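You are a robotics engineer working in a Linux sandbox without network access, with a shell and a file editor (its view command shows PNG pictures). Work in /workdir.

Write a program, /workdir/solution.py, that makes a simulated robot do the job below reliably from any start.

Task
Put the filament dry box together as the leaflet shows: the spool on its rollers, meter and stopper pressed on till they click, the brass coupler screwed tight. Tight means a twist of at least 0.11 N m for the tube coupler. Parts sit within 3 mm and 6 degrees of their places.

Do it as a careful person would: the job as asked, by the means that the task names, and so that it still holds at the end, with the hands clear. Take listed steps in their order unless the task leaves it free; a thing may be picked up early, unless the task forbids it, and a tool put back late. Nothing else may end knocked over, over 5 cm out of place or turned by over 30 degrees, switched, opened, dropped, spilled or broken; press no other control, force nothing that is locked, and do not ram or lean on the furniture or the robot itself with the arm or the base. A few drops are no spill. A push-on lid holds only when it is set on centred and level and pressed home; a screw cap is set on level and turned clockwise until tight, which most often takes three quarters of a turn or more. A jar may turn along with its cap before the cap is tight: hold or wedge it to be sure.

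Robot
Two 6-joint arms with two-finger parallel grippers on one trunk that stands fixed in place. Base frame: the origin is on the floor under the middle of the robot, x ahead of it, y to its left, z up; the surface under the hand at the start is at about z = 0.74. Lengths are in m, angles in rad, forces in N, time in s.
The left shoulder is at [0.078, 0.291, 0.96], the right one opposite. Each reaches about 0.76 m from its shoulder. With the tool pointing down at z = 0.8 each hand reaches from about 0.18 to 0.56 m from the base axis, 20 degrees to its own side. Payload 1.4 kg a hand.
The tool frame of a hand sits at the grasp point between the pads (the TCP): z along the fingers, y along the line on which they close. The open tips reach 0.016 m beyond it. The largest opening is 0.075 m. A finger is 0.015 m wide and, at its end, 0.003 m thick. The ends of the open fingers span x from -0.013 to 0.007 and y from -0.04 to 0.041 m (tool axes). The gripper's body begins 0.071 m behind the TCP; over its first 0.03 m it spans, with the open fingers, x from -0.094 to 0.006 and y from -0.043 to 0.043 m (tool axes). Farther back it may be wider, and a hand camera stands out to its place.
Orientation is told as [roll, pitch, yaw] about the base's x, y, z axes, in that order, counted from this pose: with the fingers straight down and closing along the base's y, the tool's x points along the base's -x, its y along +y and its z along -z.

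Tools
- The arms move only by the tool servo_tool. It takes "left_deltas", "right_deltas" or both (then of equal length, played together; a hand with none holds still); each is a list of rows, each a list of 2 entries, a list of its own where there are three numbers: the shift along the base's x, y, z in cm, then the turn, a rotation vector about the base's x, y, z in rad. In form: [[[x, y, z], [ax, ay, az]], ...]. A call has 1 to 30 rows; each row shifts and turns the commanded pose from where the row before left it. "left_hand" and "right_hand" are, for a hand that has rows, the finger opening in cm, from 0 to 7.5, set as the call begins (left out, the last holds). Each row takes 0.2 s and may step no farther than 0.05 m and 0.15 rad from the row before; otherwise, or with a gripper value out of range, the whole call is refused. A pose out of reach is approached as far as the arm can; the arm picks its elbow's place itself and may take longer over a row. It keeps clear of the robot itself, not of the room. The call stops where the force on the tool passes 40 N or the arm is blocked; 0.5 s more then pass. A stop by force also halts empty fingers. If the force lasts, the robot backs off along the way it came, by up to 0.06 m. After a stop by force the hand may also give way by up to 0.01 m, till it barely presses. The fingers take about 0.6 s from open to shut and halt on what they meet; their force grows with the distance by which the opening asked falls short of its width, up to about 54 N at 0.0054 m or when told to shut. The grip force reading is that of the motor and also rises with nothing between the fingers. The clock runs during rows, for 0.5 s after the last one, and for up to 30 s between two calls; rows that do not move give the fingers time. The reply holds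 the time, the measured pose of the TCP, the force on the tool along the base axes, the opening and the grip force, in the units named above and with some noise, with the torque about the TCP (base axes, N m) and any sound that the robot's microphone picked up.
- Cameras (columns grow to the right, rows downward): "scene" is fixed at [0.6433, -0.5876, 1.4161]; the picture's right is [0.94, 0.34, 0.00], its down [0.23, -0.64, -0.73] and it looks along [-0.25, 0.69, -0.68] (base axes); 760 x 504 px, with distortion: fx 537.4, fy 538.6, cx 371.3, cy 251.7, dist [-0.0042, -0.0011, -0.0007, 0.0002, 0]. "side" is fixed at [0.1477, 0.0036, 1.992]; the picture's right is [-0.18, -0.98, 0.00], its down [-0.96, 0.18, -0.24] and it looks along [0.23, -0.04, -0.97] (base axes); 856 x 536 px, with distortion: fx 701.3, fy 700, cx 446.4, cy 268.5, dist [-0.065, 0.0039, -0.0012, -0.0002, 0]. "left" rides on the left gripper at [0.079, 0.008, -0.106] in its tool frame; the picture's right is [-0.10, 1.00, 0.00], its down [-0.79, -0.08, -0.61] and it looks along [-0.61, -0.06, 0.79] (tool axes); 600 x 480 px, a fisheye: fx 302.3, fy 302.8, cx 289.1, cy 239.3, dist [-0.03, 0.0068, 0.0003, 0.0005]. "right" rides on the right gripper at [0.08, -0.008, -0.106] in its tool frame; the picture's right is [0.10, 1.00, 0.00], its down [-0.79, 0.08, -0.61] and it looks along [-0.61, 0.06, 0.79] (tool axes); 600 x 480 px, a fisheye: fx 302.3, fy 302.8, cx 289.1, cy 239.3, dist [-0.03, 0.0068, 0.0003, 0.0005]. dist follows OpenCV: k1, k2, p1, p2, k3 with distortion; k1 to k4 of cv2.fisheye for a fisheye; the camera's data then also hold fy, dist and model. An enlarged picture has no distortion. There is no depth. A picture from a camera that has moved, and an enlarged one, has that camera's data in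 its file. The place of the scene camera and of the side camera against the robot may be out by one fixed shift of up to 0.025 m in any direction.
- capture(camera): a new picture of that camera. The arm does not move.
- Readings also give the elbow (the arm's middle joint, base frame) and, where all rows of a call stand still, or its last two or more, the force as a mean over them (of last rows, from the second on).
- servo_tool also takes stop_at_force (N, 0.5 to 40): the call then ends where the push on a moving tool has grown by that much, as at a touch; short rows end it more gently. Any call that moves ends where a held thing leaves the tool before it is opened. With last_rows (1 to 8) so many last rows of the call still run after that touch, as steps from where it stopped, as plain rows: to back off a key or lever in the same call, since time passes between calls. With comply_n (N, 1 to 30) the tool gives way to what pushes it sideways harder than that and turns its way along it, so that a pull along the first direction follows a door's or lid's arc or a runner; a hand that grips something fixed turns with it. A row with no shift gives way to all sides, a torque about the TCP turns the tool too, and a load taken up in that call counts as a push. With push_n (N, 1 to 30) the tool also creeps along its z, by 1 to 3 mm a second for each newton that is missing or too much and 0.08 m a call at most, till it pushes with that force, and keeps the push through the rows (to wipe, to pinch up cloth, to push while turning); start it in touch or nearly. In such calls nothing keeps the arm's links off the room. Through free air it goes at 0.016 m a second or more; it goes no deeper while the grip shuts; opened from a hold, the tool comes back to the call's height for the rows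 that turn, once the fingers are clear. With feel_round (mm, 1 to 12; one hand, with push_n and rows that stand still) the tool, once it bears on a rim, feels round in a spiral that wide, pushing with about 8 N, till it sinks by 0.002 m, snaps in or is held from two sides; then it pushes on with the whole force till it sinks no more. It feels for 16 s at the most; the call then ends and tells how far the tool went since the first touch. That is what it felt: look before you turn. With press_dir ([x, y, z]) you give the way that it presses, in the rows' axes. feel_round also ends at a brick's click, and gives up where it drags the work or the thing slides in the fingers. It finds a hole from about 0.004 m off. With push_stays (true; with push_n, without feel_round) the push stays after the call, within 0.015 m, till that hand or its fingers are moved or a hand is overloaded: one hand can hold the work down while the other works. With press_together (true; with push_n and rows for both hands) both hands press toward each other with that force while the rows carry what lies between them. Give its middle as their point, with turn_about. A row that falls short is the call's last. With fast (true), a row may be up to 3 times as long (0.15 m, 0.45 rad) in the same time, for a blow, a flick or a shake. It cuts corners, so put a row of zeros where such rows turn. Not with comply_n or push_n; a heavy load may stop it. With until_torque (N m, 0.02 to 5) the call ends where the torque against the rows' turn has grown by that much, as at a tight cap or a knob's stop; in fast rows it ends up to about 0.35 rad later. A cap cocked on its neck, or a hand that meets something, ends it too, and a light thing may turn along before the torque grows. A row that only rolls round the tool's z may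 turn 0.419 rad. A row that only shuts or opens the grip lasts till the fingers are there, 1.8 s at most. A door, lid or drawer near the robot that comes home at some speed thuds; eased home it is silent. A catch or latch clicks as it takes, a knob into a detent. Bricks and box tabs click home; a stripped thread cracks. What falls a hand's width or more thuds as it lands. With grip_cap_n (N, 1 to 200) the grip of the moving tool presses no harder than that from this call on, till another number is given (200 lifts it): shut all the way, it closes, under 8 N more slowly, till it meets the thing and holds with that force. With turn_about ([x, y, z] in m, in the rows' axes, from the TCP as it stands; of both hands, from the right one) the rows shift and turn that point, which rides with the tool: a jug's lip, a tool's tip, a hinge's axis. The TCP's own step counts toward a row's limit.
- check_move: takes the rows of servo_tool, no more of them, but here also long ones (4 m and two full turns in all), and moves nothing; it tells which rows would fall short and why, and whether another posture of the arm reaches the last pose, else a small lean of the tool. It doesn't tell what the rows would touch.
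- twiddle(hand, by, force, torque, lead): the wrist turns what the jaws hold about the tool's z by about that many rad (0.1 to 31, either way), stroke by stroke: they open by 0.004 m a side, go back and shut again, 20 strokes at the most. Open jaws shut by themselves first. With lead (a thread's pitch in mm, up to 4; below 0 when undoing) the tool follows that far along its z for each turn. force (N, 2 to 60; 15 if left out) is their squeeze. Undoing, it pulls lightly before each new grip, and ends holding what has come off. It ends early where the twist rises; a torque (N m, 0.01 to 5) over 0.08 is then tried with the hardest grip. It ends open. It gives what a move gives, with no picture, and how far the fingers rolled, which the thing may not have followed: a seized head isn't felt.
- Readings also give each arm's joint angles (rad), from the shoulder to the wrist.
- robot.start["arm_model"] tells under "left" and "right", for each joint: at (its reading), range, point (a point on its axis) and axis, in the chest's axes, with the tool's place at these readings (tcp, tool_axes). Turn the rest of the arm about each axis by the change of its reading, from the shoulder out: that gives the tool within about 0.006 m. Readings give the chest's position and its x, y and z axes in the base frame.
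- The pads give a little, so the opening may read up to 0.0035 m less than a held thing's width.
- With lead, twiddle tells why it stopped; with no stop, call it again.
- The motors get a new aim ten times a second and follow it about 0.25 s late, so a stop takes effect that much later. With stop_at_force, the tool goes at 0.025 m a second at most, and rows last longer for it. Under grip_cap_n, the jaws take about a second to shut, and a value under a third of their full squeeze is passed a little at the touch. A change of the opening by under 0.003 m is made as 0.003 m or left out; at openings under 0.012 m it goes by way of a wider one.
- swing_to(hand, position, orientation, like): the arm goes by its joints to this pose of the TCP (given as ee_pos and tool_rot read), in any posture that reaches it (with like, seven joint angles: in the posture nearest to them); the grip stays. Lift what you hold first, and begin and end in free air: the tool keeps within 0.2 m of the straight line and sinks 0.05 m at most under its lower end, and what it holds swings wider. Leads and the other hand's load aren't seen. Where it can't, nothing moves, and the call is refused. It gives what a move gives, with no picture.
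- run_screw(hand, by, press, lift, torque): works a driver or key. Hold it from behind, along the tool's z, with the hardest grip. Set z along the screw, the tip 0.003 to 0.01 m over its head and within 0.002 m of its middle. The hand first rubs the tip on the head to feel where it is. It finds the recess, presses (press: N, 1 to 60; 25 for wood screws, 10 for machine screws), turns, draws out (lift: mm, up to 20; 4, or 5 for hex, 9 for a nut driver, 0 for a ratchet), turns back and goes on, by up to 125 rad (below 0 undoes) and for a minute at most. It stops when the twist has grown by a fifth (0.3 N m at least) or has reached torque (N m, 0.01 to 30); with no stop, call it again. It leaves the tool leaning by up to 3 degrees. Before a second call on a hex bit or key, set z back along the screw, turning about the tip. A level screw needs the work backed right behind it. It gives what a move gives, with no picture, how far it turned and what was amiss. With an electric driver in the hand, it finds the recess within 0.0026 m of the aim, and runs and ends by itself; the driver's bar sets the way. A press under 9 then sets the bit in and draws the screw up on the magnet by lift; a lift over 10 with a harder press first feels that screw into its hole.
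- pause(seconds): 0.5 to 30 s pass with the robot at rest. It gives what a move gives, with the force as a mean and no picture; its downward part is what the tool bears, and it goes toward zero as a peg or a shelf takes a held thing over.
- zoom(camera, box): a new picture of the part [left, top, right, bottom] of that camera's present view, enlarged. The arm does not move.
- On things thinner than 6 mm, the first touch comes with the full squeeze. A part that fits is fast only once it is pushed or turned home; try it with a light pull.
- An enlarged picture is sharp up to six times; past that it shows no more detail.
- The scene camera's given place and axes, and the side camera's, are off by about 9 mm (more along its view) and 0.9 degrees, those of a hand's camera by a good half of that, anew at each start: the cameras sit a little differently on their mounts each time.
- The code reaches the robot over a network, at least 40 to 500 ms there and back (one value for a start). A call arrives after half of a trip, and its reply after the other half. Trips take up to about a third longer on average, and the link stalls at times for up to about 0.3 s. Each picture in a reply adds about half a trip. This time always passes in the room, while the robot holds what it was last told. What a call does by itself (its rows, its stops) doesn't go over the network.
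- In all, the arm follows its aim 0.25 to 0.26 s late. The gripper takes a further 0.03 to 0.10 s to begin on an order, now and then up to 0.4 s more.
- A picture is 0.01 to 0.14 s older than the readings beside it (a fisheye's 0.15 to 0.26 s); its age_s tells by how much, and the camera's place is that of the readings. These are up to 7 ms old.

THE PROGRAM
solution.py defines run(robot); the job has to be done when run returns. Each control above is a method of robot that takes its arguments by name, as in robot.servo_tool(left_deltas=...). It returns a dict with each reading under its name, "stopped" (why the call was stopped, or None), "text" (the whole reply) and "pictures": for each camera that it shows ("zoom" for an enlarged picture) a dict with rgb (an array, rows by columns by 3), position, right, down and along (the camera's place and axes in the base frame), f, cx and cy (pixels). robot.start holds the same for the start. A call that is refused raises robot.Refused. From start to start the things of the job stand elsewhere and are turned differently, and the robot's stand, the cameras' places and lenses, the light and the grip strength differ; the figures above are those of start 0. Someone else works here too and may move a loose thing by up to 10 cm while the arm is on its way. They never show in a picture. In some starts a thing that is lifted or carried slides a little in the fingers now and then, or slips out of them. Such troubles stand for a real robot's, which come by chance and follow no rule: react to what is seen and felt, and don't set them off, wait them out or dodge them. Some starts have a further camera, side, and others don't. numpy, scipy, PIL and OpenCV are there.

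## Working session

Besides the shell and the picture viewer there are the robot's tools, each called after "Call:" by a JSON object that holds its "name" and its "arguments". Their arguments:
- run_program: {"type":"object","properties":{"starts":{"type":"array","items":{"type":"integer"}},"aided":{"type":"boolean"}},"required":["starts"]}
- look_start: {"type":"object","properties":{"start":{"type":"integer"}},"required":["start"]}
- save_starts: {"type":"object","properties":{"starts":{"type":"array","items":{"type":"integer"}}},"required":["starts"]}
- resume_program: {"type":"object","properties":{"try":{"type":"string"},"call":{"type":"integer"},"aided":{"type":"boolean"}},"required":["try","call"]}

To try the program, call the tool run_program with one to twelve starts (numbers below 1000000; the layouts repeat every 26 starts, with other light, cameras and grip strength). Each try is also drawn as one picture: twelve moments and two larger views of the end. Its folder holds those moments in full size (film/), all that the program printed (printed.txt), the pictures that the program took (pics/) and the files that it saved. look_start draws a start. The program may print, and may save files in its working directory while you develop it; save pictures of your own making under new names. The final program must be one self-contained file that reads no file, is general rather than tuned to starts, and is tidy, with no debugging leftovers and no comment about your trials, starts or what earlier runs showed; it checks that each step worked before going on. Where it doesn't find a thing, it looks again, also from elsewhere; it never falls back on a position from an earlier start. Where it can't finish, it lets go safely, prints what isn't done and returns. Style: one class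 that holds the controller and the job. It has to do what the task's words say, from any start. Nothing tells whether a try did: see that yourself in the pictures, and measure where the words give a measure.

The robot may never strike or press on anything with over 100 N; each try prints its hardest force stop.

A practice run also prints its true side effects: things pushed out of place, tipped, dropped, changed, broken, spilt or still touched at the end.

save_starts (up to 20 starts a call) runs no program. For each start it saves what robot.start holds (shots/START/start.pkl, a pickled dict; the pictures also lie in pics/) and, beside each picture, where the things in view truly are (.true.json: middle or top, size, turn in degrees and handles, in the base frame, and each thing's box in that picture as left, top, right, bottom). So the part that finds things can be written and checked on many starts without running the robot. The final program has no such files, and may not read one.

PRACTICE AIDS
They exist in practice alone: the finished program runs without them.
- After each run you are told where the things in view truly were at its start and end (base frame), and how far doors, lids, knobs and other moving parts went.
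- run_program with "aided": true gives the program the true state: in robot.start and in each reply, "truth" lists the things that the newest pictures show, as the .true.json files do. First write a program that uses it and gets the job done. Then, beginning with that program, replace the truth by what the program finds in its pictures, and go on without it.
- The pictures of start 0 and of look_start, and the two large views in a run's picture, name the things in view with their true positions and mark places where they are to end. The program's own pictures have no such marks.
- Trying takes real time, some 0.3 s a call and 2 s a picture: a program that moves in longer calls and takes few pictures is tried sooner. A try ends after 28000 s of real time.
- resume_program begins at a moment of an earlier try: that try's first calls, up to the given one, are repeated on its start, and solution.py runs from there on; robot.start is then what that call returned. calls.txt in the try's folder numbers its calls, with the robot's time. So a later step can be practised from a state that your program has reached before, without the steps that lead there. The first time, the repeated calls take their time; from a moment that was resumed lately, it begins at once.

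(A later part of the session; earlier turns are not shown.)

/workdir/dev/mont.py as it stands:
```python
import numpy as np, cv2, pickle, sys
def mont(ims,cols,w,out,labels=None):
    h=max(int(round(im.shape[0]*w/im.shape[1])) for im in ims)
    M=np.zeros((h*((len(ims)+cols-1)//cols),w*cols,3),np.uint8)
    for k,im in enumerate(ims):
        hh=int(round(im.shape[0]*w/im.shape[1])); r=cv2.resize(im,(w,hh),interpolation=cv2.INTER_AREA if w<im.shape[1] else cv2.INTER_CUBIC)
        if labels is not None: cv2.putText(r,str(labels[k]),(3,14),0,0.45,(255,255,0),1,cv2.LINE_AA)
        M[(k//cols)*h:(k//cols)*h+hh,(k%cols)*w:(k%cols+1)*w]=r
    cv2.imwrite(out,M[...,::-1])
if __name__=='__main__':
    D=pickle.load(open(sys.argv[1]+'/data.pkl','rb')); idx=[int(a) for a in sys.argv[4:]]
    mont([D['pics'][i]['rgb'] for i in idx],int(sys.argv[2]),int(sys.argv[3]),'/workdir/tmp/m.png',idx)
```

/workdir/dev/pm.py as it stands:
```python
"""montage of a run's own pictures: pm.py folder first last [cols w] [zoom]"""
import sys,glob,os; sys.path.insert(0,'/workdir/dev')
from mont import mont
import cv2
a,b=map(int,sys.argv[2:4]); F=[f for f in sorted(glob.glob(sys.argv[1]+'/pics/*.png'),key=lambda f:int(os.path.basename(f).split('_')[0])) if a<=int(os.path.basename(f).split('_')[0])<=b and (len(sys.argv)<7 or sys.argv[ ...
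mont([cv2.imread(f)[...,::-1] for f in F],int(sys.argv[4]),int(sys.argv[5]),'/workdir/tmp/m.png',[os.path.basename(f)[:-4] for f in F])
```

```bash
cd /workdir && cat src/e_kinds.py; cat src/d_arms.py
```

```text
# ---------------------------------------------------------------- what is known of each kind of thing

def attitudes(tilts, yaws, axis=Y):
    """Ways to lie: each a tilt with the yaws that it may have, all in degrees."""
    return [(spin(axis * tilt * DEG), yaws) for tilt in tilts]


def filling(solid):
    """Balls (x, y, z, radius) that fill a box or drum."""
    radius = np.clip(solid.half.min() / 2, min(solid.half.min(), 5 * MM), 20 * MM)
    inner = solid.half - radius
    points = block(*(np.linspace(-half, half, int(np.ceil(half / radius / 0.9)) + 1) for half in inner))
    if solid.round:
        points[:, :2] *= np.minimum(1, inner[0] / np.maximum(length(points[:, :2]), 1e-9))[:, None]
    return np.c_[carry(solid.frame, points), np.full(len(points), radius)]


def kind(name, paints, voxel, rests, solids, core=None):
    """paints: the colours it is searched by; voxel: the search's grain in mm; rests: how it may lie;
    solids: the room it takes up; core: points where nothing else can be, to be given if it is hollow."""
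    balls, model = np.concatenate([filling(solid) for solid in solids]), SHAPES[name]
    core = np.random.default_rng(0).choice(balls[:, :3], 30) if core is None else core
    return Record(name=name, shape=model, paints=paints, voxel=voxel * MM, rests=rests, solids=solids, balls=balls,
                  core=core, size=length(model.high - model.low))


HALF_TURN, FULL_TURN, FLAT = range(0, 180, 15), range(0, 360, 15), attitudes([0], [0])
HOOD = [upright_box((-99, 99), (-44, 44), (0, 143)), upright_box((-22, 22), (-7, 7), (140, 167)),
        upright_drum(24.3, (140, 149.3), (-62, 0)), upright_drum(5, (140, 151), (46, -22)), upright_drum(5, (140, 151), (76, 16))]
HOOD_CORE = block((-90, -30, 30, 90), (-42, 42), (3, 141)) * MM
KINDS = {k.name: k for k in (
    kind("base", ["teal"], 10, attitudes([0], range(0, 180, 9)),
         [upright_box((-102, 102), (-48, 48), (0, 7)), upright_box((-95, 95), (31, 40), (0, 29)),
          upright_box((-95, 95), (-40, -31), (0, 29)), upright_box((62, 94), (-31, 31), (0, 24)),
          upright_box((-94, -62), (-31, 31), (0, 24))]),
    kind("loaded base", ["teal", "purple"], 10, attitudes([0], range(0, 180, 9)), [upright_box((-102, 102), (-48, 48), (0, 139))]),
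    kind("hood", ["teal"], 10, attitudes([0], range(0, 360, 9)), HOOD, HOOD_CORE),
    kind("fallen hood", ["green"], 10, attitudes(range(0, 105, 8), range(0, 360, 9), X) + attitudes([10, 20, 30], range(0, 360, 9)),
         HOOD, HOOD_CORE),
    kind("leaflet", ["paper"], 10, attitudes([0], range(-40, 41, 4)),
         [box(pose(turn(Y * LEAFLET_SLANT), (0.078, 0, 0.127)), (0.005, 0.21, 0.15)), upright_box((60, 230), (-210, 210), (0, 100))]),
    kind("basket", ["paper"], 10, attitudes([0], range(0, 180, 9)),
         [upright_box((-149, 149), (-119, 119), (0, 63)), upright_box((-115, 115), (-80, 80), (0, 100))]),
    kind("board", ["lit grey", "pale"], 10, attitudes([0], range(0, 360, 3)),
         [upright_box((-285, 285), (-150, 150), (0, 6)), upright_box((147, 243), (-110, -42), (0, 8.5)),
          upright_box((147, 243), (-110, -101), (0, 18)), upright_box((147, 243), (-51, -42), (0, 18)),
          upright_box((156, 244), (50, 110), (0, 12)), upright_box((156, 172), (50, 110), (0, 21)),
          upright_box((228, 244), (50, 110), (0, 21)),
          upright_box((-580, -315), (-135, 135), (0, 36))]),      # the folded shirts beside it, less what they give
    kind("spool", ["purple", "lit card"], 7, attitudes([90], HALF_TURN) + attitudes([70, 52, 35], FULL_TURN) + FLAT,
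         [upright_drum(60, (-22, 22))]),
    kind("cartridge", ["lit grey", "lit granule"], 4,
         attitudes([0, 90], HALF_TURN) + attitudes([30, 62], FULL_TURN) + attitudes([90], HALF_TURN, X),
         [upright_box((-11, 11), (-25, 25), (-29, 29))]),
    kind("roller", ["lit white"], 4, attitudes([90], HALF_TURN) + FLAT,
         [upright_drum(8, (-36.5, 36.5)), upright_drum(10.5, (24, 29.6)), upright_drum(10.5, (-29.6, -24))]),
    kind("meter", ["black", "lit display"], 4,
         attitudes([0], range(0, 180, 20)) + attitudes([90], range(0, 360, 20)) + attitudes([180], [0]), [upright_drum(20.5, (-8, 8))]),
    kind("stopper", ["red"], 4, FLAT + attitudes([90], range(0, 360, 30)), [upright_drum(8.5, (-7.7, 7.7))]),
    kind("coupler", ["lit brass", "blue"], 4, FLAT + attitudes([100], range(0, 360, 30)) + attitudes([180], [0]),
         [upright_drum(11, (-9, 3)), upright_drum(7, (0, 9))]),
)}

PAD = np.array([1, 0, 10.5]) * MM        # where the pads bear on a small thing, in the tool frame


def grips(*families):
    """Tool poses in a part's frame. Each family is (point between the pads in mm, closing axis, the fingers'
    direction, pitches about the closing axis in degrees, width in mm, cost)."""
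    tools, widths, costs = [], [], []
    for point, closing, fingers, pitches, width, cost in families:
        upright = pose(np.c_[np.cross(closing, fingers), closing, fingers], np.array(point) * MM)
        tools += [upright @ spin(Y * pitch * DEG) @ shift(-PAD) for pitch in pitches]
        widths += [width * MM] * len(pitches)
        costs += [cost] * len(pitches)
    return Record(tools=np.array(tools), widths=np.array(widths), costs=np.array(costs, float))


# Poses of the shut hand that put the lowest edge of its fingertips on the origin, from above.
TIPS = np.array([0.6, 0, 16]) * MM
POKES = np.array([spin(Z * yaw * DEG) @ spin(Y * (180 + pitch) * DEG) @ shift(X * np.sign(pitch) * 4 * MM - TIPS)
                  for yaw in range(0, 360, 15) for pitch in range(-45, 36, 10)])


def pinches(level, closing, pitches, width):
    """Families of grips on a round part from above. The fingertips reach down to a level of the part, in mm,
    and stay clear of the table if it lies on its side."""
    families = []
    for pitch in pitches:
        cos, sin = np.cos(pitch * DEG), np.sin(pitch * DEG)
        back = np.sign(sin) * max(0, 5.5 * abs(sin) + 6 * abs(cos) + 2.7 - width / 2)
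        families.append((np.cross(closing, Z) * back + Z * (level + 5.5 * cos + 5 * abs(sin)), closing, -Z, [pitch], width, 0))
    return families


def pick_ups(width, height):
    """Families of further grips that only serve to take a small drum that lies on its side or upside down."""
    return ([((1.5, 0, 0), side * Y, -X, range(-50, 51, 10), width, 0.3) for side in (-1, 1)]
            + [((1.5, 0, 0), side * Z, -X, [0], height, 0.3) for side in (-1, 1)]
            + [(point * [-1, 1, -1], Y, Z, *rest) for point, _, _, *rest in pinches(-3, Y, (-50, -40, 20, 30), width)])


def handling(name, squeeze, weight, rim, looks, leeway, turns, stands, grips):
    """squeeze and weight in N; rim: the height over its seat at which a part that is off centre lands, and looks: those
    at which it is lined up, in mm; leeway: how far aside, up (mm) and turned (degrees) it may seem when it is seated;
    turns: its symmetries; stands: the attitudes in which it may be put aside."""
    vars(KINDS[name]).update(squeeze=squeeze, weight=weight, rim=rim * MM, looks=np.array(looks) * MM,
                             leeway=np.multiply(leeway, [MM, MM, DEG]), turns=np.array(turns), stands=stands, grips=grips)


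def yawed(step, span=180, attitude=np.eye(4)):
    return [each @ attitude for each in spins(Z, np.arange(0, span, step) * DEG)]


ON_SIDE, ROUND = spin(Y * np.pi / 2), yawed(10, 360)
ROUND_BOTH_WAYS = ROUND + yawed(10, 360, spin(X * np.pi))
ANY_WAY_DOWN = [np.eye(4)] + yawed(90, 360, ON_SIDE) + yawed(180, 360, spin(X * 110 * DEG))      # the last drop on their side
SLIGHT, STEEP = range(-40, 41, 10), range(-70, 71, 10)
handling("roller", 20, 0.2, 17.5, (36, 24), (4, 4, 6), ROUND_BOTH_WAYS, yawed(45, 180, ON_SIDE),
         grips(*[((1, 0, z), Y, -X, STEEP, 16, abs(z) / 40) for z in (-10, 0, 10)],
               ((9.5, 0, 0), Z, -X, [0], 59.2, 3)))      # by its end faces, above the pins
handling("cartridge", 20, 0.4, 16.5, (35, 23), (4, 5, 6), [np.eye(4)] + [spin(axis * np.pi) for axis in (X, Y, Z)],
         yawed(45) + yawed(45, 180, ON_SIDE),
         grips(*[((0, 0, z), X, -Z, STEEP, 22, cost) for z, cost in ((12, 0), (19, 0.3))],
               *[((0, 0, z), Y, -Z, STEEP, 50, cost) for z, cost in ((12, 0.15), (19, 0.45))],
               ((0, 0, 0), Y, -X, SLIGHT, 50, 0.3), ((0, 0, 0), Z, -X, SLIGHT, 58, 0.6)))
handling("spool", 30, 3.0, 4.5, (40, 26, 11), (2.8, 3.5, 3.5), ROUND_BOTH_WAYS, yawed(30, 180, ON_SIDE),
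         grips(*[((r, 0, 0), Z, -X, range(-45, 46, 15), 44, cost) for r, cost in ((33, 0), (45, 0.5))],
               *[((36.5, side * aside, 14), side * X, -Z, [pitch], 47.5, 2)      # by the hub's hole and the rim
                 for side in (-1, 1) for pitch, aside in ((-40, -4), (-30, -1), (-20, 2), (-10, 4), (0, 6))]))
handling("hood", 50, 2.5, 21.5, (146, 136, 75, 40, 28), (4, 4, 2.5), [np.eye(4)], yawed(45, 360),
         grips(*[((0, 0, 153), axis * s, -Z, range(-50, 51, 5), width, cost)
                 for axis, width, cost in ((X, 44, 0), (Y, 14, 1)) for s in (-1, 1)],
               *[((0, 0, 157), X * s, -Z, range(-90, -50, 10), 44, 1) for s in (-1, 1)],
               *[((end * 97.5, 0, depth), X * s, Z, [pitch], 2.5, 3)      # by an end wall, when it lies on its side
                 for end in (-1, 1) for s in (-1, 1) for pitch, depth in ((-30, 18), (-45, 18), (-53, 15), (-60, 12))]))
handling("meter", 25, 0.2, 6.3, (25, 13), (4, 3.8, 5), [np.eye(4)], yawed(60, 360),
         grips(*[family for each in ROUND for family in pinches(0.5, each[:3, 0], SLIGHT, 41)]))
handling("stopper", 25, 0.05, 8.2, (27, 15), (4, 4.5, 10), ROUND, ANY_WAY_DOWN,
         grips(*pinches(-2.7, Y, STEEP, 17), *pick_ups(17, 15.4)))
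handling("coupler", 20, 0.2, 9, (28, 16), (4, 7, 10), ROUND, ANY_WAY_DOWN,
         grips(*pinches(-4.5, Y, STEEP, 21.6), *pick_ups(21.6, 18)))

# A meter that isn't face up is handled like a plain drum. Let go a little off its edge or its back, it rights itself.
UPSET_METER = Record(**{**vars(KINDS["meter"]), "turns": np.array(ROUND),
                        "stands": [each for tilt in (20, 100) for each in yawed(90, 360, spin(Y * tilt * DEG))] + [spin(X * np.pi)],
                        "grips": grips(*pinches(-3, Y, STEEP, 41), *pick_ups(41, 16))})


def seats(*places, attitude=np.eye(4)):
    return [shift(np.array(place) * MM) @ attitude for place in places]


# Where each kind of part belongs: the thing that carries it, and its poses in that thing's frame.
SEATS = {
    "roller": ("base", seats((-36, 0, 22), (36, 0, 22), attitude=spin(X * np.pi / 2))),
    "cartridge": ("base", seats((-78, 0, 36.5), (78, 0, 36.5))),
    "spool": ("base", seats((0, 0, 79), attitude=spin(X * np.pi / 2))),
    "hood": ("base", seats((0, 0, 7.5)) + seats((0, 0, 7.5), attitude=spin(Z * np.pi))),
    "stopper": ("hood", seats((46, -22, 150))),
    "meter": ("hood", seats((-62, 0, 151))),
    "coupler": ("hood", seats((76, 16, 152))),
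}

PARTS = ("roller 1", "roller 2", "cartridge 1", "cartridge 2", "spool", "hood", "stopper", "meter", "coupler")
SEARCH_ORDER = ("leaflet", "spool", "basket", "meter", "stopper", "coupler", *PARTS[:4], "board")
STEPS = (PARTS[:4], PARTS[2:5], PARTS[5:])      # parts that are checked together
PRESSED = ("stopper", "meter")
FASTENED = (*PRESSED, "coupler")
PRESSING = (9, 15, 21, 26, 31, 35, 39)    # N
SCREW_STEP = 2.8 * DEG
RISING = 0.14                             # N m, the most twist that the joints' friction shows by itself
RESISTING = ((0.33, 1), (0.27, 2), (0.2, 8))      # twists that end a stroke when they are read so many steps running
AT_ONCE = 12                              # steps within which a tight coupler resists
MOST_TURNS = 7                            # a coupler that turns on for longer has not caught its thread
HARD, BEARING = 50, 4.5                   # N, the grip and the push while screwing

FURNITURE = [upright_box((-1000, 2000), (-2000, 2000), (0, 740)), *BODY]
UNSEEN = [upright_box((150, 1000), (-1000, 1000), (700, 920)), upright_box((590, 1000), (-1000, 1000), (700, 1020))]
WORK_AREA = np.array([[0.16, -0.72], [0.76, 0.46]])


# ---------------------------------------------------------------- kinematics

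# Joint axes and their offsets from the joint before: swivel, shoulder, elbow, wrist pitch, wrist side, roll.
LINKS = ((Z, (0, 0, 0)), (Y, (0.02, 0, 0)), (Y, (0, 0, 0.264)), (Y, (-0.06, 0, 0.245)), (-X, (0, 0, 0.074)), (Z, (0, 0, 0)))
TOOL_OFFSET = np.array([0.044, 0, 0.1663])
UPPER_ARM, FOREARM, ELBOW_CRANK = 0.264, np.hypot(0.245, 0.06), np.arctan2(0.06, 0.245)
JOINT_LOW = np.array([-2.2, -1.0, ELBOW_CRANK + 0.25, -1.535, -1.535, -2.059])
JOINT_HIGH = np.array([2.2, 2.05, 2.9, 1.535, 1.535, 2.059])
FRICTION_LAG = np.array([8, 22, 14, 13, 16, 14]) * 1e-3      # how far a joint trails its command
STIFFNESS = np.array([80, 80, 80, 12, 10, 10])               # N m per rad
BACKLASH = np.array([3.3, 0, 0, 0, 2.1, 1.5]) * 1e-3
# Expected size of an arm's errors: joint zeros, sag, the foot's pose, the tool's pose.
ERROR_SPREAD = np.repeat([0.03, 0.04, 0.007, 0.012, 0.002, 0.005], [6, 4, 3, 3, 3, 3])


def link_frames(joints):
    """Frames of the six links and of the tool, relative to the arm's foot; joints may be a stack."""
    frames = [np.eye(4)]
    for k, (axis, offset) in enumerate(LINKS):
        frames.append(frames[-1] @ shift(offset) @ spins(axis, joints[..., k]))
    return frames[1:] + [frames[-1] @ shift(TOOL_OFFSET)]


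def solve_joints(tool):
    """Joint angles for tool poses relative to the arm's foot (nan where out of reach)."""
    x, z = tool[..., :3, 0], tool[..., :3, 2]
    wrist = tool[..., :3, 3] - TOOL_OFFSET[0] * x - TOOL_OFFSET[2] * z
    swivel = np.arctan2(wrist[..., 1], wrist[..., 0])
    level = np.swapaxes(spins(Z, swivel)[..., :3, :3], -1, -2)
    x, z, wrist = (np.moveaxis((level @ v[..., None])[..., 0], -1, 0) for v in (x, z, wrist))
    pitch, side = np.arctan2(z[0], z[2]) % (2 * np.pi), np.arcsin(np.clip(z[1], -1, 1))
    out = wrist[0] - LINKS[1][1][0] - LINKS[4][1][2] * np.sin(pitch)
    up = wrist[2] - LINKS[4][1][2] * np.cos(pitch)
    cosine = (out ** 2 + up ** 2 - UPPER_ARM ** 2 - FOREARM ** 2) / (2 * UPPER_ARM * FOREARM)
    bend = np.where(np.abs(cosine) < 1, np.arccos(np.clip(cosine, -1, 1)), np.nan)
    shoulder = np.arctan2(out, up) - np.arctan2(FOREARM * np.sin(bend), UPPER_ARM + FOREARM * np.cos(bend))
    roll = np.arctan2(x[1] * np.cos(side) - (x[0] * np.sin(pitch) + x[2] * np.cos(pitch)) * np.sin(side),
                      x[0] * np.cos(pitch) - x[2] * np.sin(pitch))
    elbow = bend + ELBOW_CRANK
    return np.stack([swivel, shoulder, elbow, pitch - shoulder - elbow, side, roll], -1)


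def gravity_levers(joints):
    """How far the arm reaches out from the shoulder, from the elbow and from the wrist."""
    slopes = np.cumsum(joints[..., 1:4], -1) - [0, ELBOW_CRANK, 0]
    return np.cumsum((np.sin(slopes) * [UPPER_ARM, FOREARM, 0.14])[..., ::-1], -1)[..., ::-1]


def joint_errors(errors, joints):
    """How far the links stand from their readings: zero offsets, and sag in proportion to gravity's lever."""
    sideways = -0.07 * np.sin(joints[..., 4:5]) * np.cos(joints[..., 1:4].sum(-1, keepdims=True))
    still = np.zeros_like(sideways)
    return errors[:6] + np.concatenate([still, errors[6:9] * gravity_levers(joints), -errors[9] * sideways, still], -1)


def friction_lag(arm, joints):
    """How far the joints trail their command the way that they last moved; the shoulder the more, the more it bears."""
    shares, lever = arm.sense.copy(), gravity_levers(joints)[0]
    shares[1] = shares[1] * (0.17 + 2.4 * lever) + 0.08 - 0.63 * lever
    return shares * arm.play


def true_frames(arm, joints, errors=None):
    """Where the links and the tool of an arm really are, by its calibration."""
    errors = arm.errors if errors is None else errors
    frames = [nudged(arm.foot, errors[10:16]) @ f for f in link_frames(joints + joint_errors(errors, joints))]
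    return frames[:-1] + [frames[-1] @ nudged(np.eye(4), errors[16:])]


def true_tool(arm, joints=None):
    return true_frames(arm, arm.joints if joints is None else joints)[-1]


def joints_for(arm, tool):
    """The joint angles at which the tool really has the given poses."""
    ideal = solve_joints(inverse(nudged(arm.foot, arm.errors[10:16])) @ tool @ inverse(nudged(np.eye(4), arm.errors[16:])))
    return ideal - joint_errors(arm.errors, ideal - arm.errors[:6])


def joint_room(joints):
    """Distance from the nearest joint limit, negative where a pose is out of reach."""
    return np.nan_to_num(np.minimum(joints - JOINT_LOW, JOINT_HIGH - joints).min(-1), nan=-1)


def tool_slopes(arm, joints, point):
    """Motion of a point that rides with the tool, and the tool's turn, per joint angle."""
    frames = true_frames(arm, joints)
    axes = [frame[:3, :3] @ axis for frame, (axis, _) in zip(frames, LINKS)]
    return np.array([np.r_[np.cross(axis, point - frame[:3, 3]), axis] for frame, axis in zip(frames, axes)]).T


def calibrate(arms, sightings, landmark):
    """Errors of the arms, and the pose of a landmark, that best explain how the hand cameras saw it."""
    size = len(ERROR_SPREAD)
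    state = np.concatenate([arm.errors for arm in arms] + [np.zeros(6)])
    level = between(landmark, standing([*landmark[:2, 3], BOARD], heading(landmark)))
    expected = np.r_[np.zeros(size * len(arms)), level]
    spread = np.concatenate([ERROR_SPREAD] * len(arms) + [[1, 1, 0.003, 0.012, 0.012, 1]])

    def gaps(values):
        place, result = nudged(landmark, values[-6:]), np.zeros((len(sightings), 6))
        for k, arm in enumerate(arms):
            own = [i for i, s in enumerate(sightings) if s.arm is arm]
            if own:
                tools = true_frames(arm, np.array([sightings[i].joints for i in own]), values[k * size:(k + 1) * size])[-1]
                seen = tools @ arm.mount @ np.array([sightings[i].from_camera for i in own])
                result[own] = np.c_[seen[:, :3, 3] - place[:3, 3], turn_of(seen @ inverse(place))]
        return result / np.repeat([0.0009, 0.004], 3)

    for _ in range(4):
        now = gaps(state)
        weight = np.repeat(1 / (1 + (now ** 2).sum(1) / (4 * np.median((now ** 2).sum(1)) + 12)), 6)
        slopes = np.stack([(gaps(state + 1e-6 * e) - now).ravel() for e in np.eye(len(state))], 1) / 1e-6
        state = state - np.linalg.solve(slopes.T @ (slopes * weight[:, None]) + np.diag(spread ** -2),
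                                        slopes.T @ (now.ravel() * weight) + (state - expected) / spread ** 2)
    return [state[k * size:(k + 1) * size] for k in range(len(arms))], nudged(landmark, state[-6:])


# ---------------------------------------------------------------- clearance

FAR = 0.03              # clearances beyond this are not told apart
BODY_MARGIN = 0.009     # what the robot keeps between an arm and its body
FOREARM_BALLS = np.array([(-0.06, 0, 0.1), (-0.06, 0, 0.17), (-0.06, 0, 0.245)])
WRIST_BALLS = np.array([(0, 0, 0.04), (-0.06, 0, 0.074)])


def box(frame, half_sizes):
    return Record(frame=frame, half=np.array(half_sizes, float), round=False)


def drum(frame, radius, half_height):
    return Record(frame=frame, half=np.array([radius, radius, half_height], float), round=True)


def upright_box(x, y, z):
    """A box from three (low, high) pairs in mm."""
    limits = np.array([x, y, z]) * MM
    return box(shift(limits.mean(1)), np.diff(limits)[:, 0] / 2)


def upright_drum(radius, z, centre=(0, 0)):
    return drum(shift(np.array([*centre, np.mean(z)]) * MM), radius * MM, (z[1] - z[0]) / 2 * MM)


# The robot's stand, its mast, and the feet of the arms with their plates.
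BODY = [upright_box((-100, 160), (-420, 420), (790, 855)), upright_drum(45, (850, 1600), (-30, 0)),
        *[upright_drum(65, (850, 1050), (60, y)) for y in (-300, 300)],
        *[upright_box((-100, 80), (y - 105, y + 105), (850, 878)) for y in (-300, 300)]]


def placed(solids, frame):
    return [Record(frame=frame @ solid.frame, half=solid.half, round=solid.round) for solid in solids]


def distance_to(solid, points):
    """Signed distance from points to a box or drum."""
    local = carry(inverse(solid.frame), points)
    if solid.round:
        beyond = np.stack([length(local[..., :2]), np.abs(local[..., 2])], -1) - solid.half[1:]
    else:
        beyond = np.abs(local) - solid.half
    return length(np.maximum(beyond, 0)) + np.minimum(beyond.max(-1), 0)


def clearance(balls, radii, solids):
    """For each set of balls (sets, balls, 3), the least gap to the solids."""
    gaps = np.full(balls.shape[:2], FAR)
    x, y, z = (np.ascontiguousarray(balls[..., k]) for k in range(3))
    for solid in solids:
        centre, extent = solid.frame[:3, 3], np.abs(solid.frame[:3, :3]) @ solid.half + FAR
        near = np.nonzero((np.abs(z - centre[2]) < extent[2] + radii) & (np.abs(x - centre[0]) < extent[0] + radii)
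                          & (np.abs(y - centre[1]) < extent[1] + radii))
        gaps[near] = np.minimum(gaps[near], distance_to(solid, balls[near]) - radii[near[1]])
    return gaps.min(1)


def in_sight(eyes, points, solids):
    """Whether the lines from eyes to points pass the solids' bounding boxes."""
    free = np.ones(np.broadcast(eyes, points).shape[:-1], bool)
    for solid in solids:
        start, end = carry(inverse(solid.frame), eyes), carry(inverse(solid.frame), points)
        planes = np.array([(side * solid.half - start) / (end - start + 1e-9) for side in (-1, 1)])
        free &= np.maximum(planes.min(0).max(-1), 0) > np.minimum(planes.max(0).min(-1), 1)
    return free


def hand_balls(opening):
    """Balls (x, y, z, radius) in the tool frame that fill the hand; the farther from the tips, the more padded."""
    balls = [(90, 0, -132, 30)] + [(x, 0, -122, 14) for x in (0, 20, 40, 60)] + [(-44, 0, z, 38) for z in (-105, -135, -165)]
    balls += [(x, y, -76, 18) for x in (-84, -57, -31, -4) for y in (-40, -13, 13, 40)]
    for z, back, thickness, count in ((14.5, -5.5, 3, 3), (9, -10, 4, 4), (2, -17, 5, 4), (-6, -24, 7, 4), (-16, -34, 10, 4),
                                      (-28, -53, 15, 4), (-40, -78, 21, 5), (-55, -97, 29, 5)):
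        radius = thickness / 2
        balls += [(x, side * (opening / 2 / MM + radius), z, radius + max(0, -z) / 20)
                  for x in np.linspace(back + radius, 6.5 - radius, count) for side in (-1, 1)]
    return np.array(balls) * MM


def arm_clearance(arm, joints, balls, solids):
    """Least gap between the solids and an arm whose tool carries the given balls, for a stack of joint angles.

    The robot keeps clear of its own body and of the other arm's shoulder by its readings, so that is allowed for as well.
    """
    def gaps(errors, solids):
        frames = true_frames(arm, joints, errors)
        centres = np.concatenate([carry_each(frames[-1], balls[:, :3]), carry_each(frames[2], FOREARM_BALLS),
                                  carry_each(frames[3], WRIST_BALLS)], 1)
        return clearance(centres, np.r_[balls[:, 3], [0.05] * 5], solids)

    shoulder = upright_drum(92, (850, 1100), (60, -300 * arm.side))
    return np.minimum(gaps(arm.errors, solids), gaps(0 * arm.errors, [*BODY, shoulder]) - BODY_MARGIN)


def strides(start, end, size):
    """Evenly spaced joint angles from just after start to end, no joint moving by more than size at a time."""
    count = max(1, int(np.ceil(np.abs(end - start).max() / size)))
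    return start + (end - start) * (np.arange(1, count + 1) / count)[:, None]
```

```bash
cd /workdir && for s in 140 144; do tail -32 runs/047_start$s/calls.txt | tr '\n' ';'; echo; ls runs/047_start$s/pics | sort -n | tail -14 | tr '\n' ' '; echo; ls runs/047_start$s runs/047_start$s/film; done; grep -n "coupler" -A14 src/c_models.py | head -60
```

```text
751 1629.5 s servo_tool;752 1631.2 s servo_tool;753 1632.8 s servo_tool;754 1634.5 s servo_tool;755 1636.1 s servo_tool;756 1637.7 s servo_tool;757 1639.3 s servo_tool;758 1640.9 s servo_tool;759 1642.6 s servo_tool;760 1644.2 s servo_tool;761 1645.8 s servo_tool;762 1647.4 s servo_tool;763 1648.8 s servo_tool;764 1650.2 s servo_tool;765 1653.2 s servo_tool;766 1653.7 s zoom;767 1659.0 s servo_tool;768 1659.5 s zoom;769 1661.7 s servo_tool;770 1663.4 s servo_tool;771 1665.7 s servo_tool;772 1666.2 s zoom;773 1668.2 s servo_tool;774 1669.8 s servo_tool;775 1671.4 s servo_tool;776 1673.0 s servo_tool;777 1674.6 s servo_tool;778 1677.3 s servo_tool;779 1678.5 s servo_tool;780 1680.2 s servo_tool;781 1681.8 s servo_tool;782 1682.9 s swing_to;
774_zoom.json 774_zoom.png 794_zoom.json 794_zoom.png 797_zoom.json 797_zoom.png 801_zoom.json 801_zoom.png 825_zoom.json 825_zoom.png 827_zoom.json 827_zoom.png 831_zoom.json 831_zoom.png 
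runs/047_start140:
calls.txt
film
film.png
pics
printed.txt
solution.py

runs/047_start140/film:
00_0s.png
01_44s.png
02_103s.png
03_194s.png
04_276s.png
05_386s.png
06_592s.png
07_824s.png
08_1014s.png
09_1192s.png
10_1467s.png
11_1683s.png
756 1302.5 s servo_tool;757 1303.7 s servo_tool;758 1305.0 s servo_tool;759 1306.2 s servo_tool;760 1307.4 s servo_tool;761 1309.5 s servo_tool;762 1311.5 s servo_tool;763 1313.6 s servo_tool;764 1315.6 s servo_tool;765 1317.6 s servo_tool;766 1319.7 s servo_tool;767 1321.8 s servo_tool;768 1323.8 s servo_tool;769 1325.8 s servo_tool;770 1327.1 s servo_tool;771 1328.1 s servo_tool;772 1329.2 s servo_tool;773 1331.8 s servo_tool;774 1331.9 s zoom;775 1338.9 s servo_tool;776 1339.0 s zoom;777 1340.7 s servo_tool;778 1341.9 s servo_tool;779 1343.2 s servo_tool;780 1345.3 s servo_tool;781 1345.4 s zoom;782 1346.8 s servo_tool;783 1348.1 s servo_tool;784 1349.3 s servo_tool;785 1350.6 s servo_tool;786 1351.8 s servo_tool;787 1354.9 s servo_tool;
777_zoom.json 777_zoom.png 798_zoom.json 798_zoom.png 802_zoom.json 802_zoom.png 807_zoom.json 807_zoom.png 828_zoom.json 828_zoom.png 830_zoom.json 830_zoom.png 835_zoom.json 835_zoom.png 
runs/047_start144:
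calls.txt
film
film.png
pics
printed.txt
solution.py

runs/047_start144/film:
00_0s.png
01_38s.png
02_92s.png
03_154s.png
04_228s.png
05_326s.png
06_448s.png
07_620s.png
08_852s.png
09_995s.png
10_1165s.png
11_1355s.png
68:    "coupler": shape(("brass", lathe([(10.7, -9), (10.7, 3)])), ("blue", lathe([(6, 3), (6, 7.5)])),
69-                     ("blue", lathe([(7, 7), (7, 9)])), ("any", lathe([(2, 8), (2, 9.02)], sides=24))),
70-}
71-FINGER_SECTIONS = ((16, -4.1, 5.3, -0.3, 2), (14.5, -5.5, 6.5, -0.35, 2.5), (-13, -30, 6.8, 0.66, 7.5),
72-                   (-53.7, -66.1, 6.6, 3.25, 24.8))      # z, back x, front x, inner y, outer y
73-PALM = shape(("finger", block((-96, 9), (-70, 70), (-85, -50))), ("finger", lathe([(30, -200), (30, -80)], (-44, 0), 12)))
74-STAND = shape(("finger", block((-100, 162), (-420, 420), (790, 857))))
75-
76-
77-@functools.lru_cache
78-def fingers_shape(opening):
79-    half = opening / 2 / MM
80-    solids = []
81-    for s in (-1, 1):
82-        cuts = [block((back, front), (s * (half + inner), s * (half + outer)), (z,))
```

View /workdir/runs/047_start140/film.png

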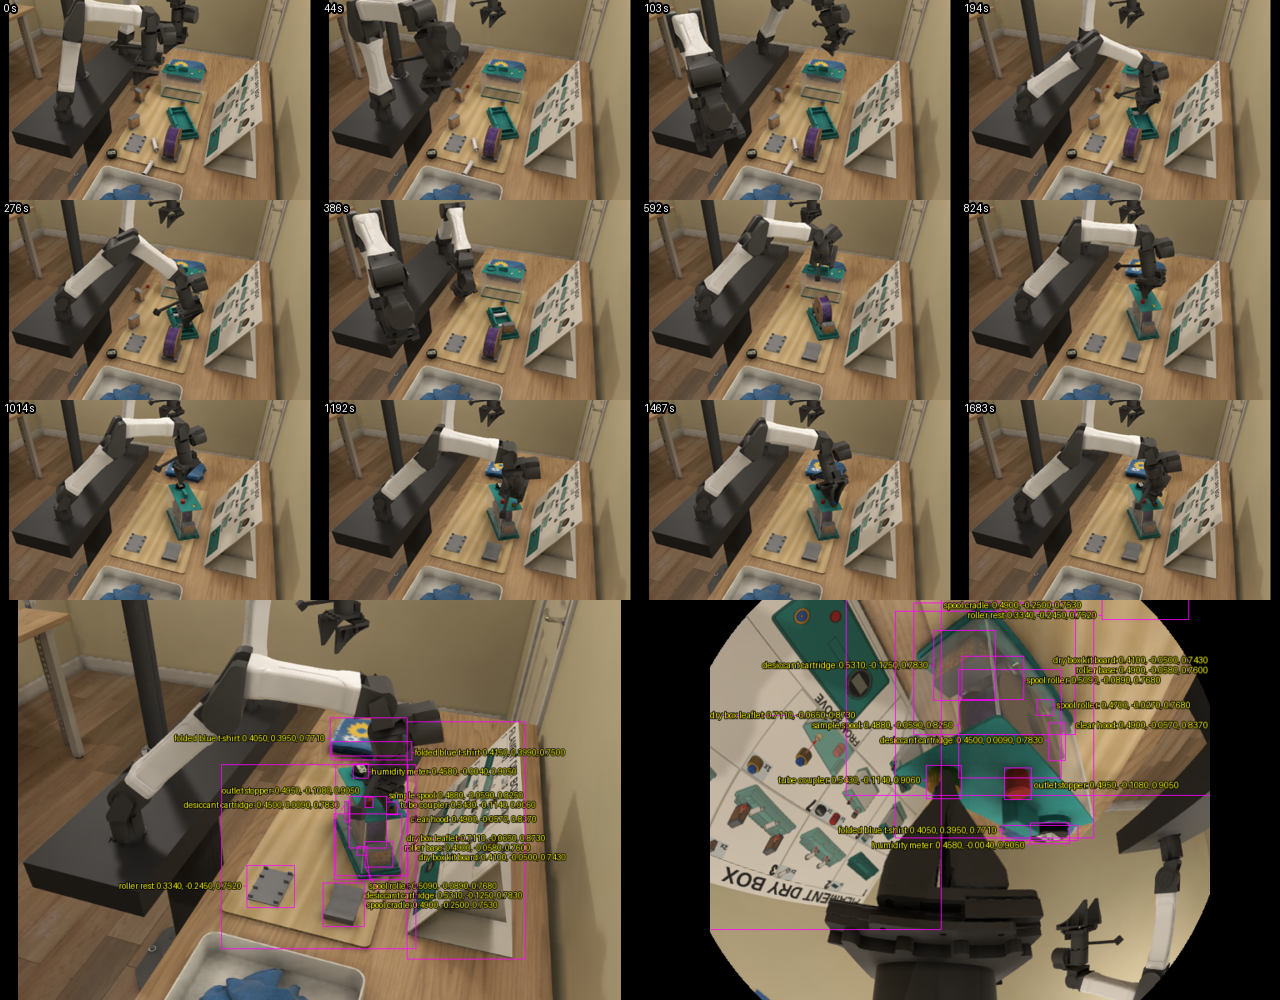

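```bash
cd /workdir && python3 dev/pm.py runs/047_start140 740 835 4 380 zoom && cp tmp/m.png tmp/m140.png && python3 dev/pm.py runs/047_start144 660 835 5 300 zoom && cp tmp/m.png tmp/m144.png; awk '{printf "%s:%s ", $1, substr($4,1,2)}' runs/047_start140/calls.txt | tail -c 2600
```

```text
se 412:se 413:se 414:zo 415:zo 416:se 417:se 418:se 419:se 420:se 421:zo 422:zo 423:se 424:se 425:zo 426:zo 427:se 428:se 429:se 430:se 431:se 432:zo 433:zo 434:se 435:se 436:se 437:se 438:se 439:se 440:se 441:zo 442:zo 443:se 444:se 445:se 446:zo 447:se 448:zo 449:se 450:se 451:se 452:se 453:se 454:se 455:se 456:se 457:zo 458:se 459:se 460:zo 461:se 462:se 463:se 464:zo 465:se 466:se 467:se 468:se 469:se 470:se 471:se 472:zo 473:se 474:se 475:se 476:zo 477:zo 478:se 479:zo 480:zo 481:se 482:se 483:se 484:se 485:se 486:zo 487:zo 488:se 489:se 490:zo 491:zo 492:se 493:se 494:zo 495:zo 496:se 497:se 498:se 499:zo 500:zo 501:se 502:se 503:se 504:se 505:se 506:se 507:se 508:se 509:zo 510:se 511:se 512:zo 513:se 514:se 515:se 516:zo 517:se 518:se 519:se 520:se 521:se 522:se 523:se 524:se 525:se 526:se 527:se 528:se 529:se 530:se 531:se 532:se 533:se 534:se 535:zo 536:se 537:se 538:zo 539:se 540:se 541:se 542:zo 543:se 544:se 545:se 546:se 547:se 548:se 549:se 550:se 551:se 552:se 553:se 554:se 555:se 556:se 557:se 558:se 559:se 560:se 561:se 562:zo 563:se 564:se 565:zo 566:se 567:se 568:se 569:se 570:zo 571:se 572:se 573:se 574:se 575:se 576:se 577:se 578:se 579:se 580:se 581:se 582:se 583:se 584:se 585:se 586:se 587:se 588:se 589:se 590:zo 591:se 592:zo 593:se 594:se 595:se 596:zo 597:se 598:se 599:se 600:se 601:se 602:se 603:se 604:se 605:se 606:se 607:se 608:se 609:se 610:se 611:se 612:se 613:se 614:se 615:se 616:se 617:se 618:se 619:zo 620:se 621:zo 622:se 623:se 624:se 625:se 626:se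 627:zo 628:se 629:se 630:se 631:se 632:se 633:se 634:se 635:se 636:se 637:se 638:se 639:se 640:se 641:se 642:se 643:se 644:se 645:se 646:se 647:se 648:se 649:se 650:zo 651:se 652:se 653:zo 654:se 655:se 656:se 657:zo 658:se 659:se 660:se 661:se 662:se 663:se 664:se 665:se 666:se 667:se 668:se 669:se 670:se 671:se 672:se 673:se 674:se 675:se 676:se 677:zo 678:se 679:se 680:zo 681:se 682:se 683:se 684:se 685:zo 686:se 687:se 688:se 689:se 690:se 691:se 692:se 693:se 694:se 695:se 696:se 697:se 698:se 699:se 700:se 701:se 702:se 703:se 704:se 705:se 706:se 707:se 708:se 709:zo 710:se 711:se 712:zo 713:se 714:se 715:se 716:zo 717:se 718:se 719:se 720:se 721:se 722:se 723:se 724:se 725:se 726:se 727:se 728:se 729:se 730:se 731:se 732:se 733:se 734:se 735:se 736:zo 737:se 738:se 739:zo 740:se 741:se 742:se 743:zo 744:se 745:se 746:se 747:se 748:se 749:se 750:se 751:se 752:se 753:se 754:se 755:se 756:se 757:se 758:se 759:se 760:se 761:se 762:se 763:se 764:se 765:se 766:zo 767:se 768:zo 769:se 770:se 771:se 772:zo 773:se 774:se 775:se 776:se 777:se 778:se 779:se 780:se 781:se 782:sw 
```

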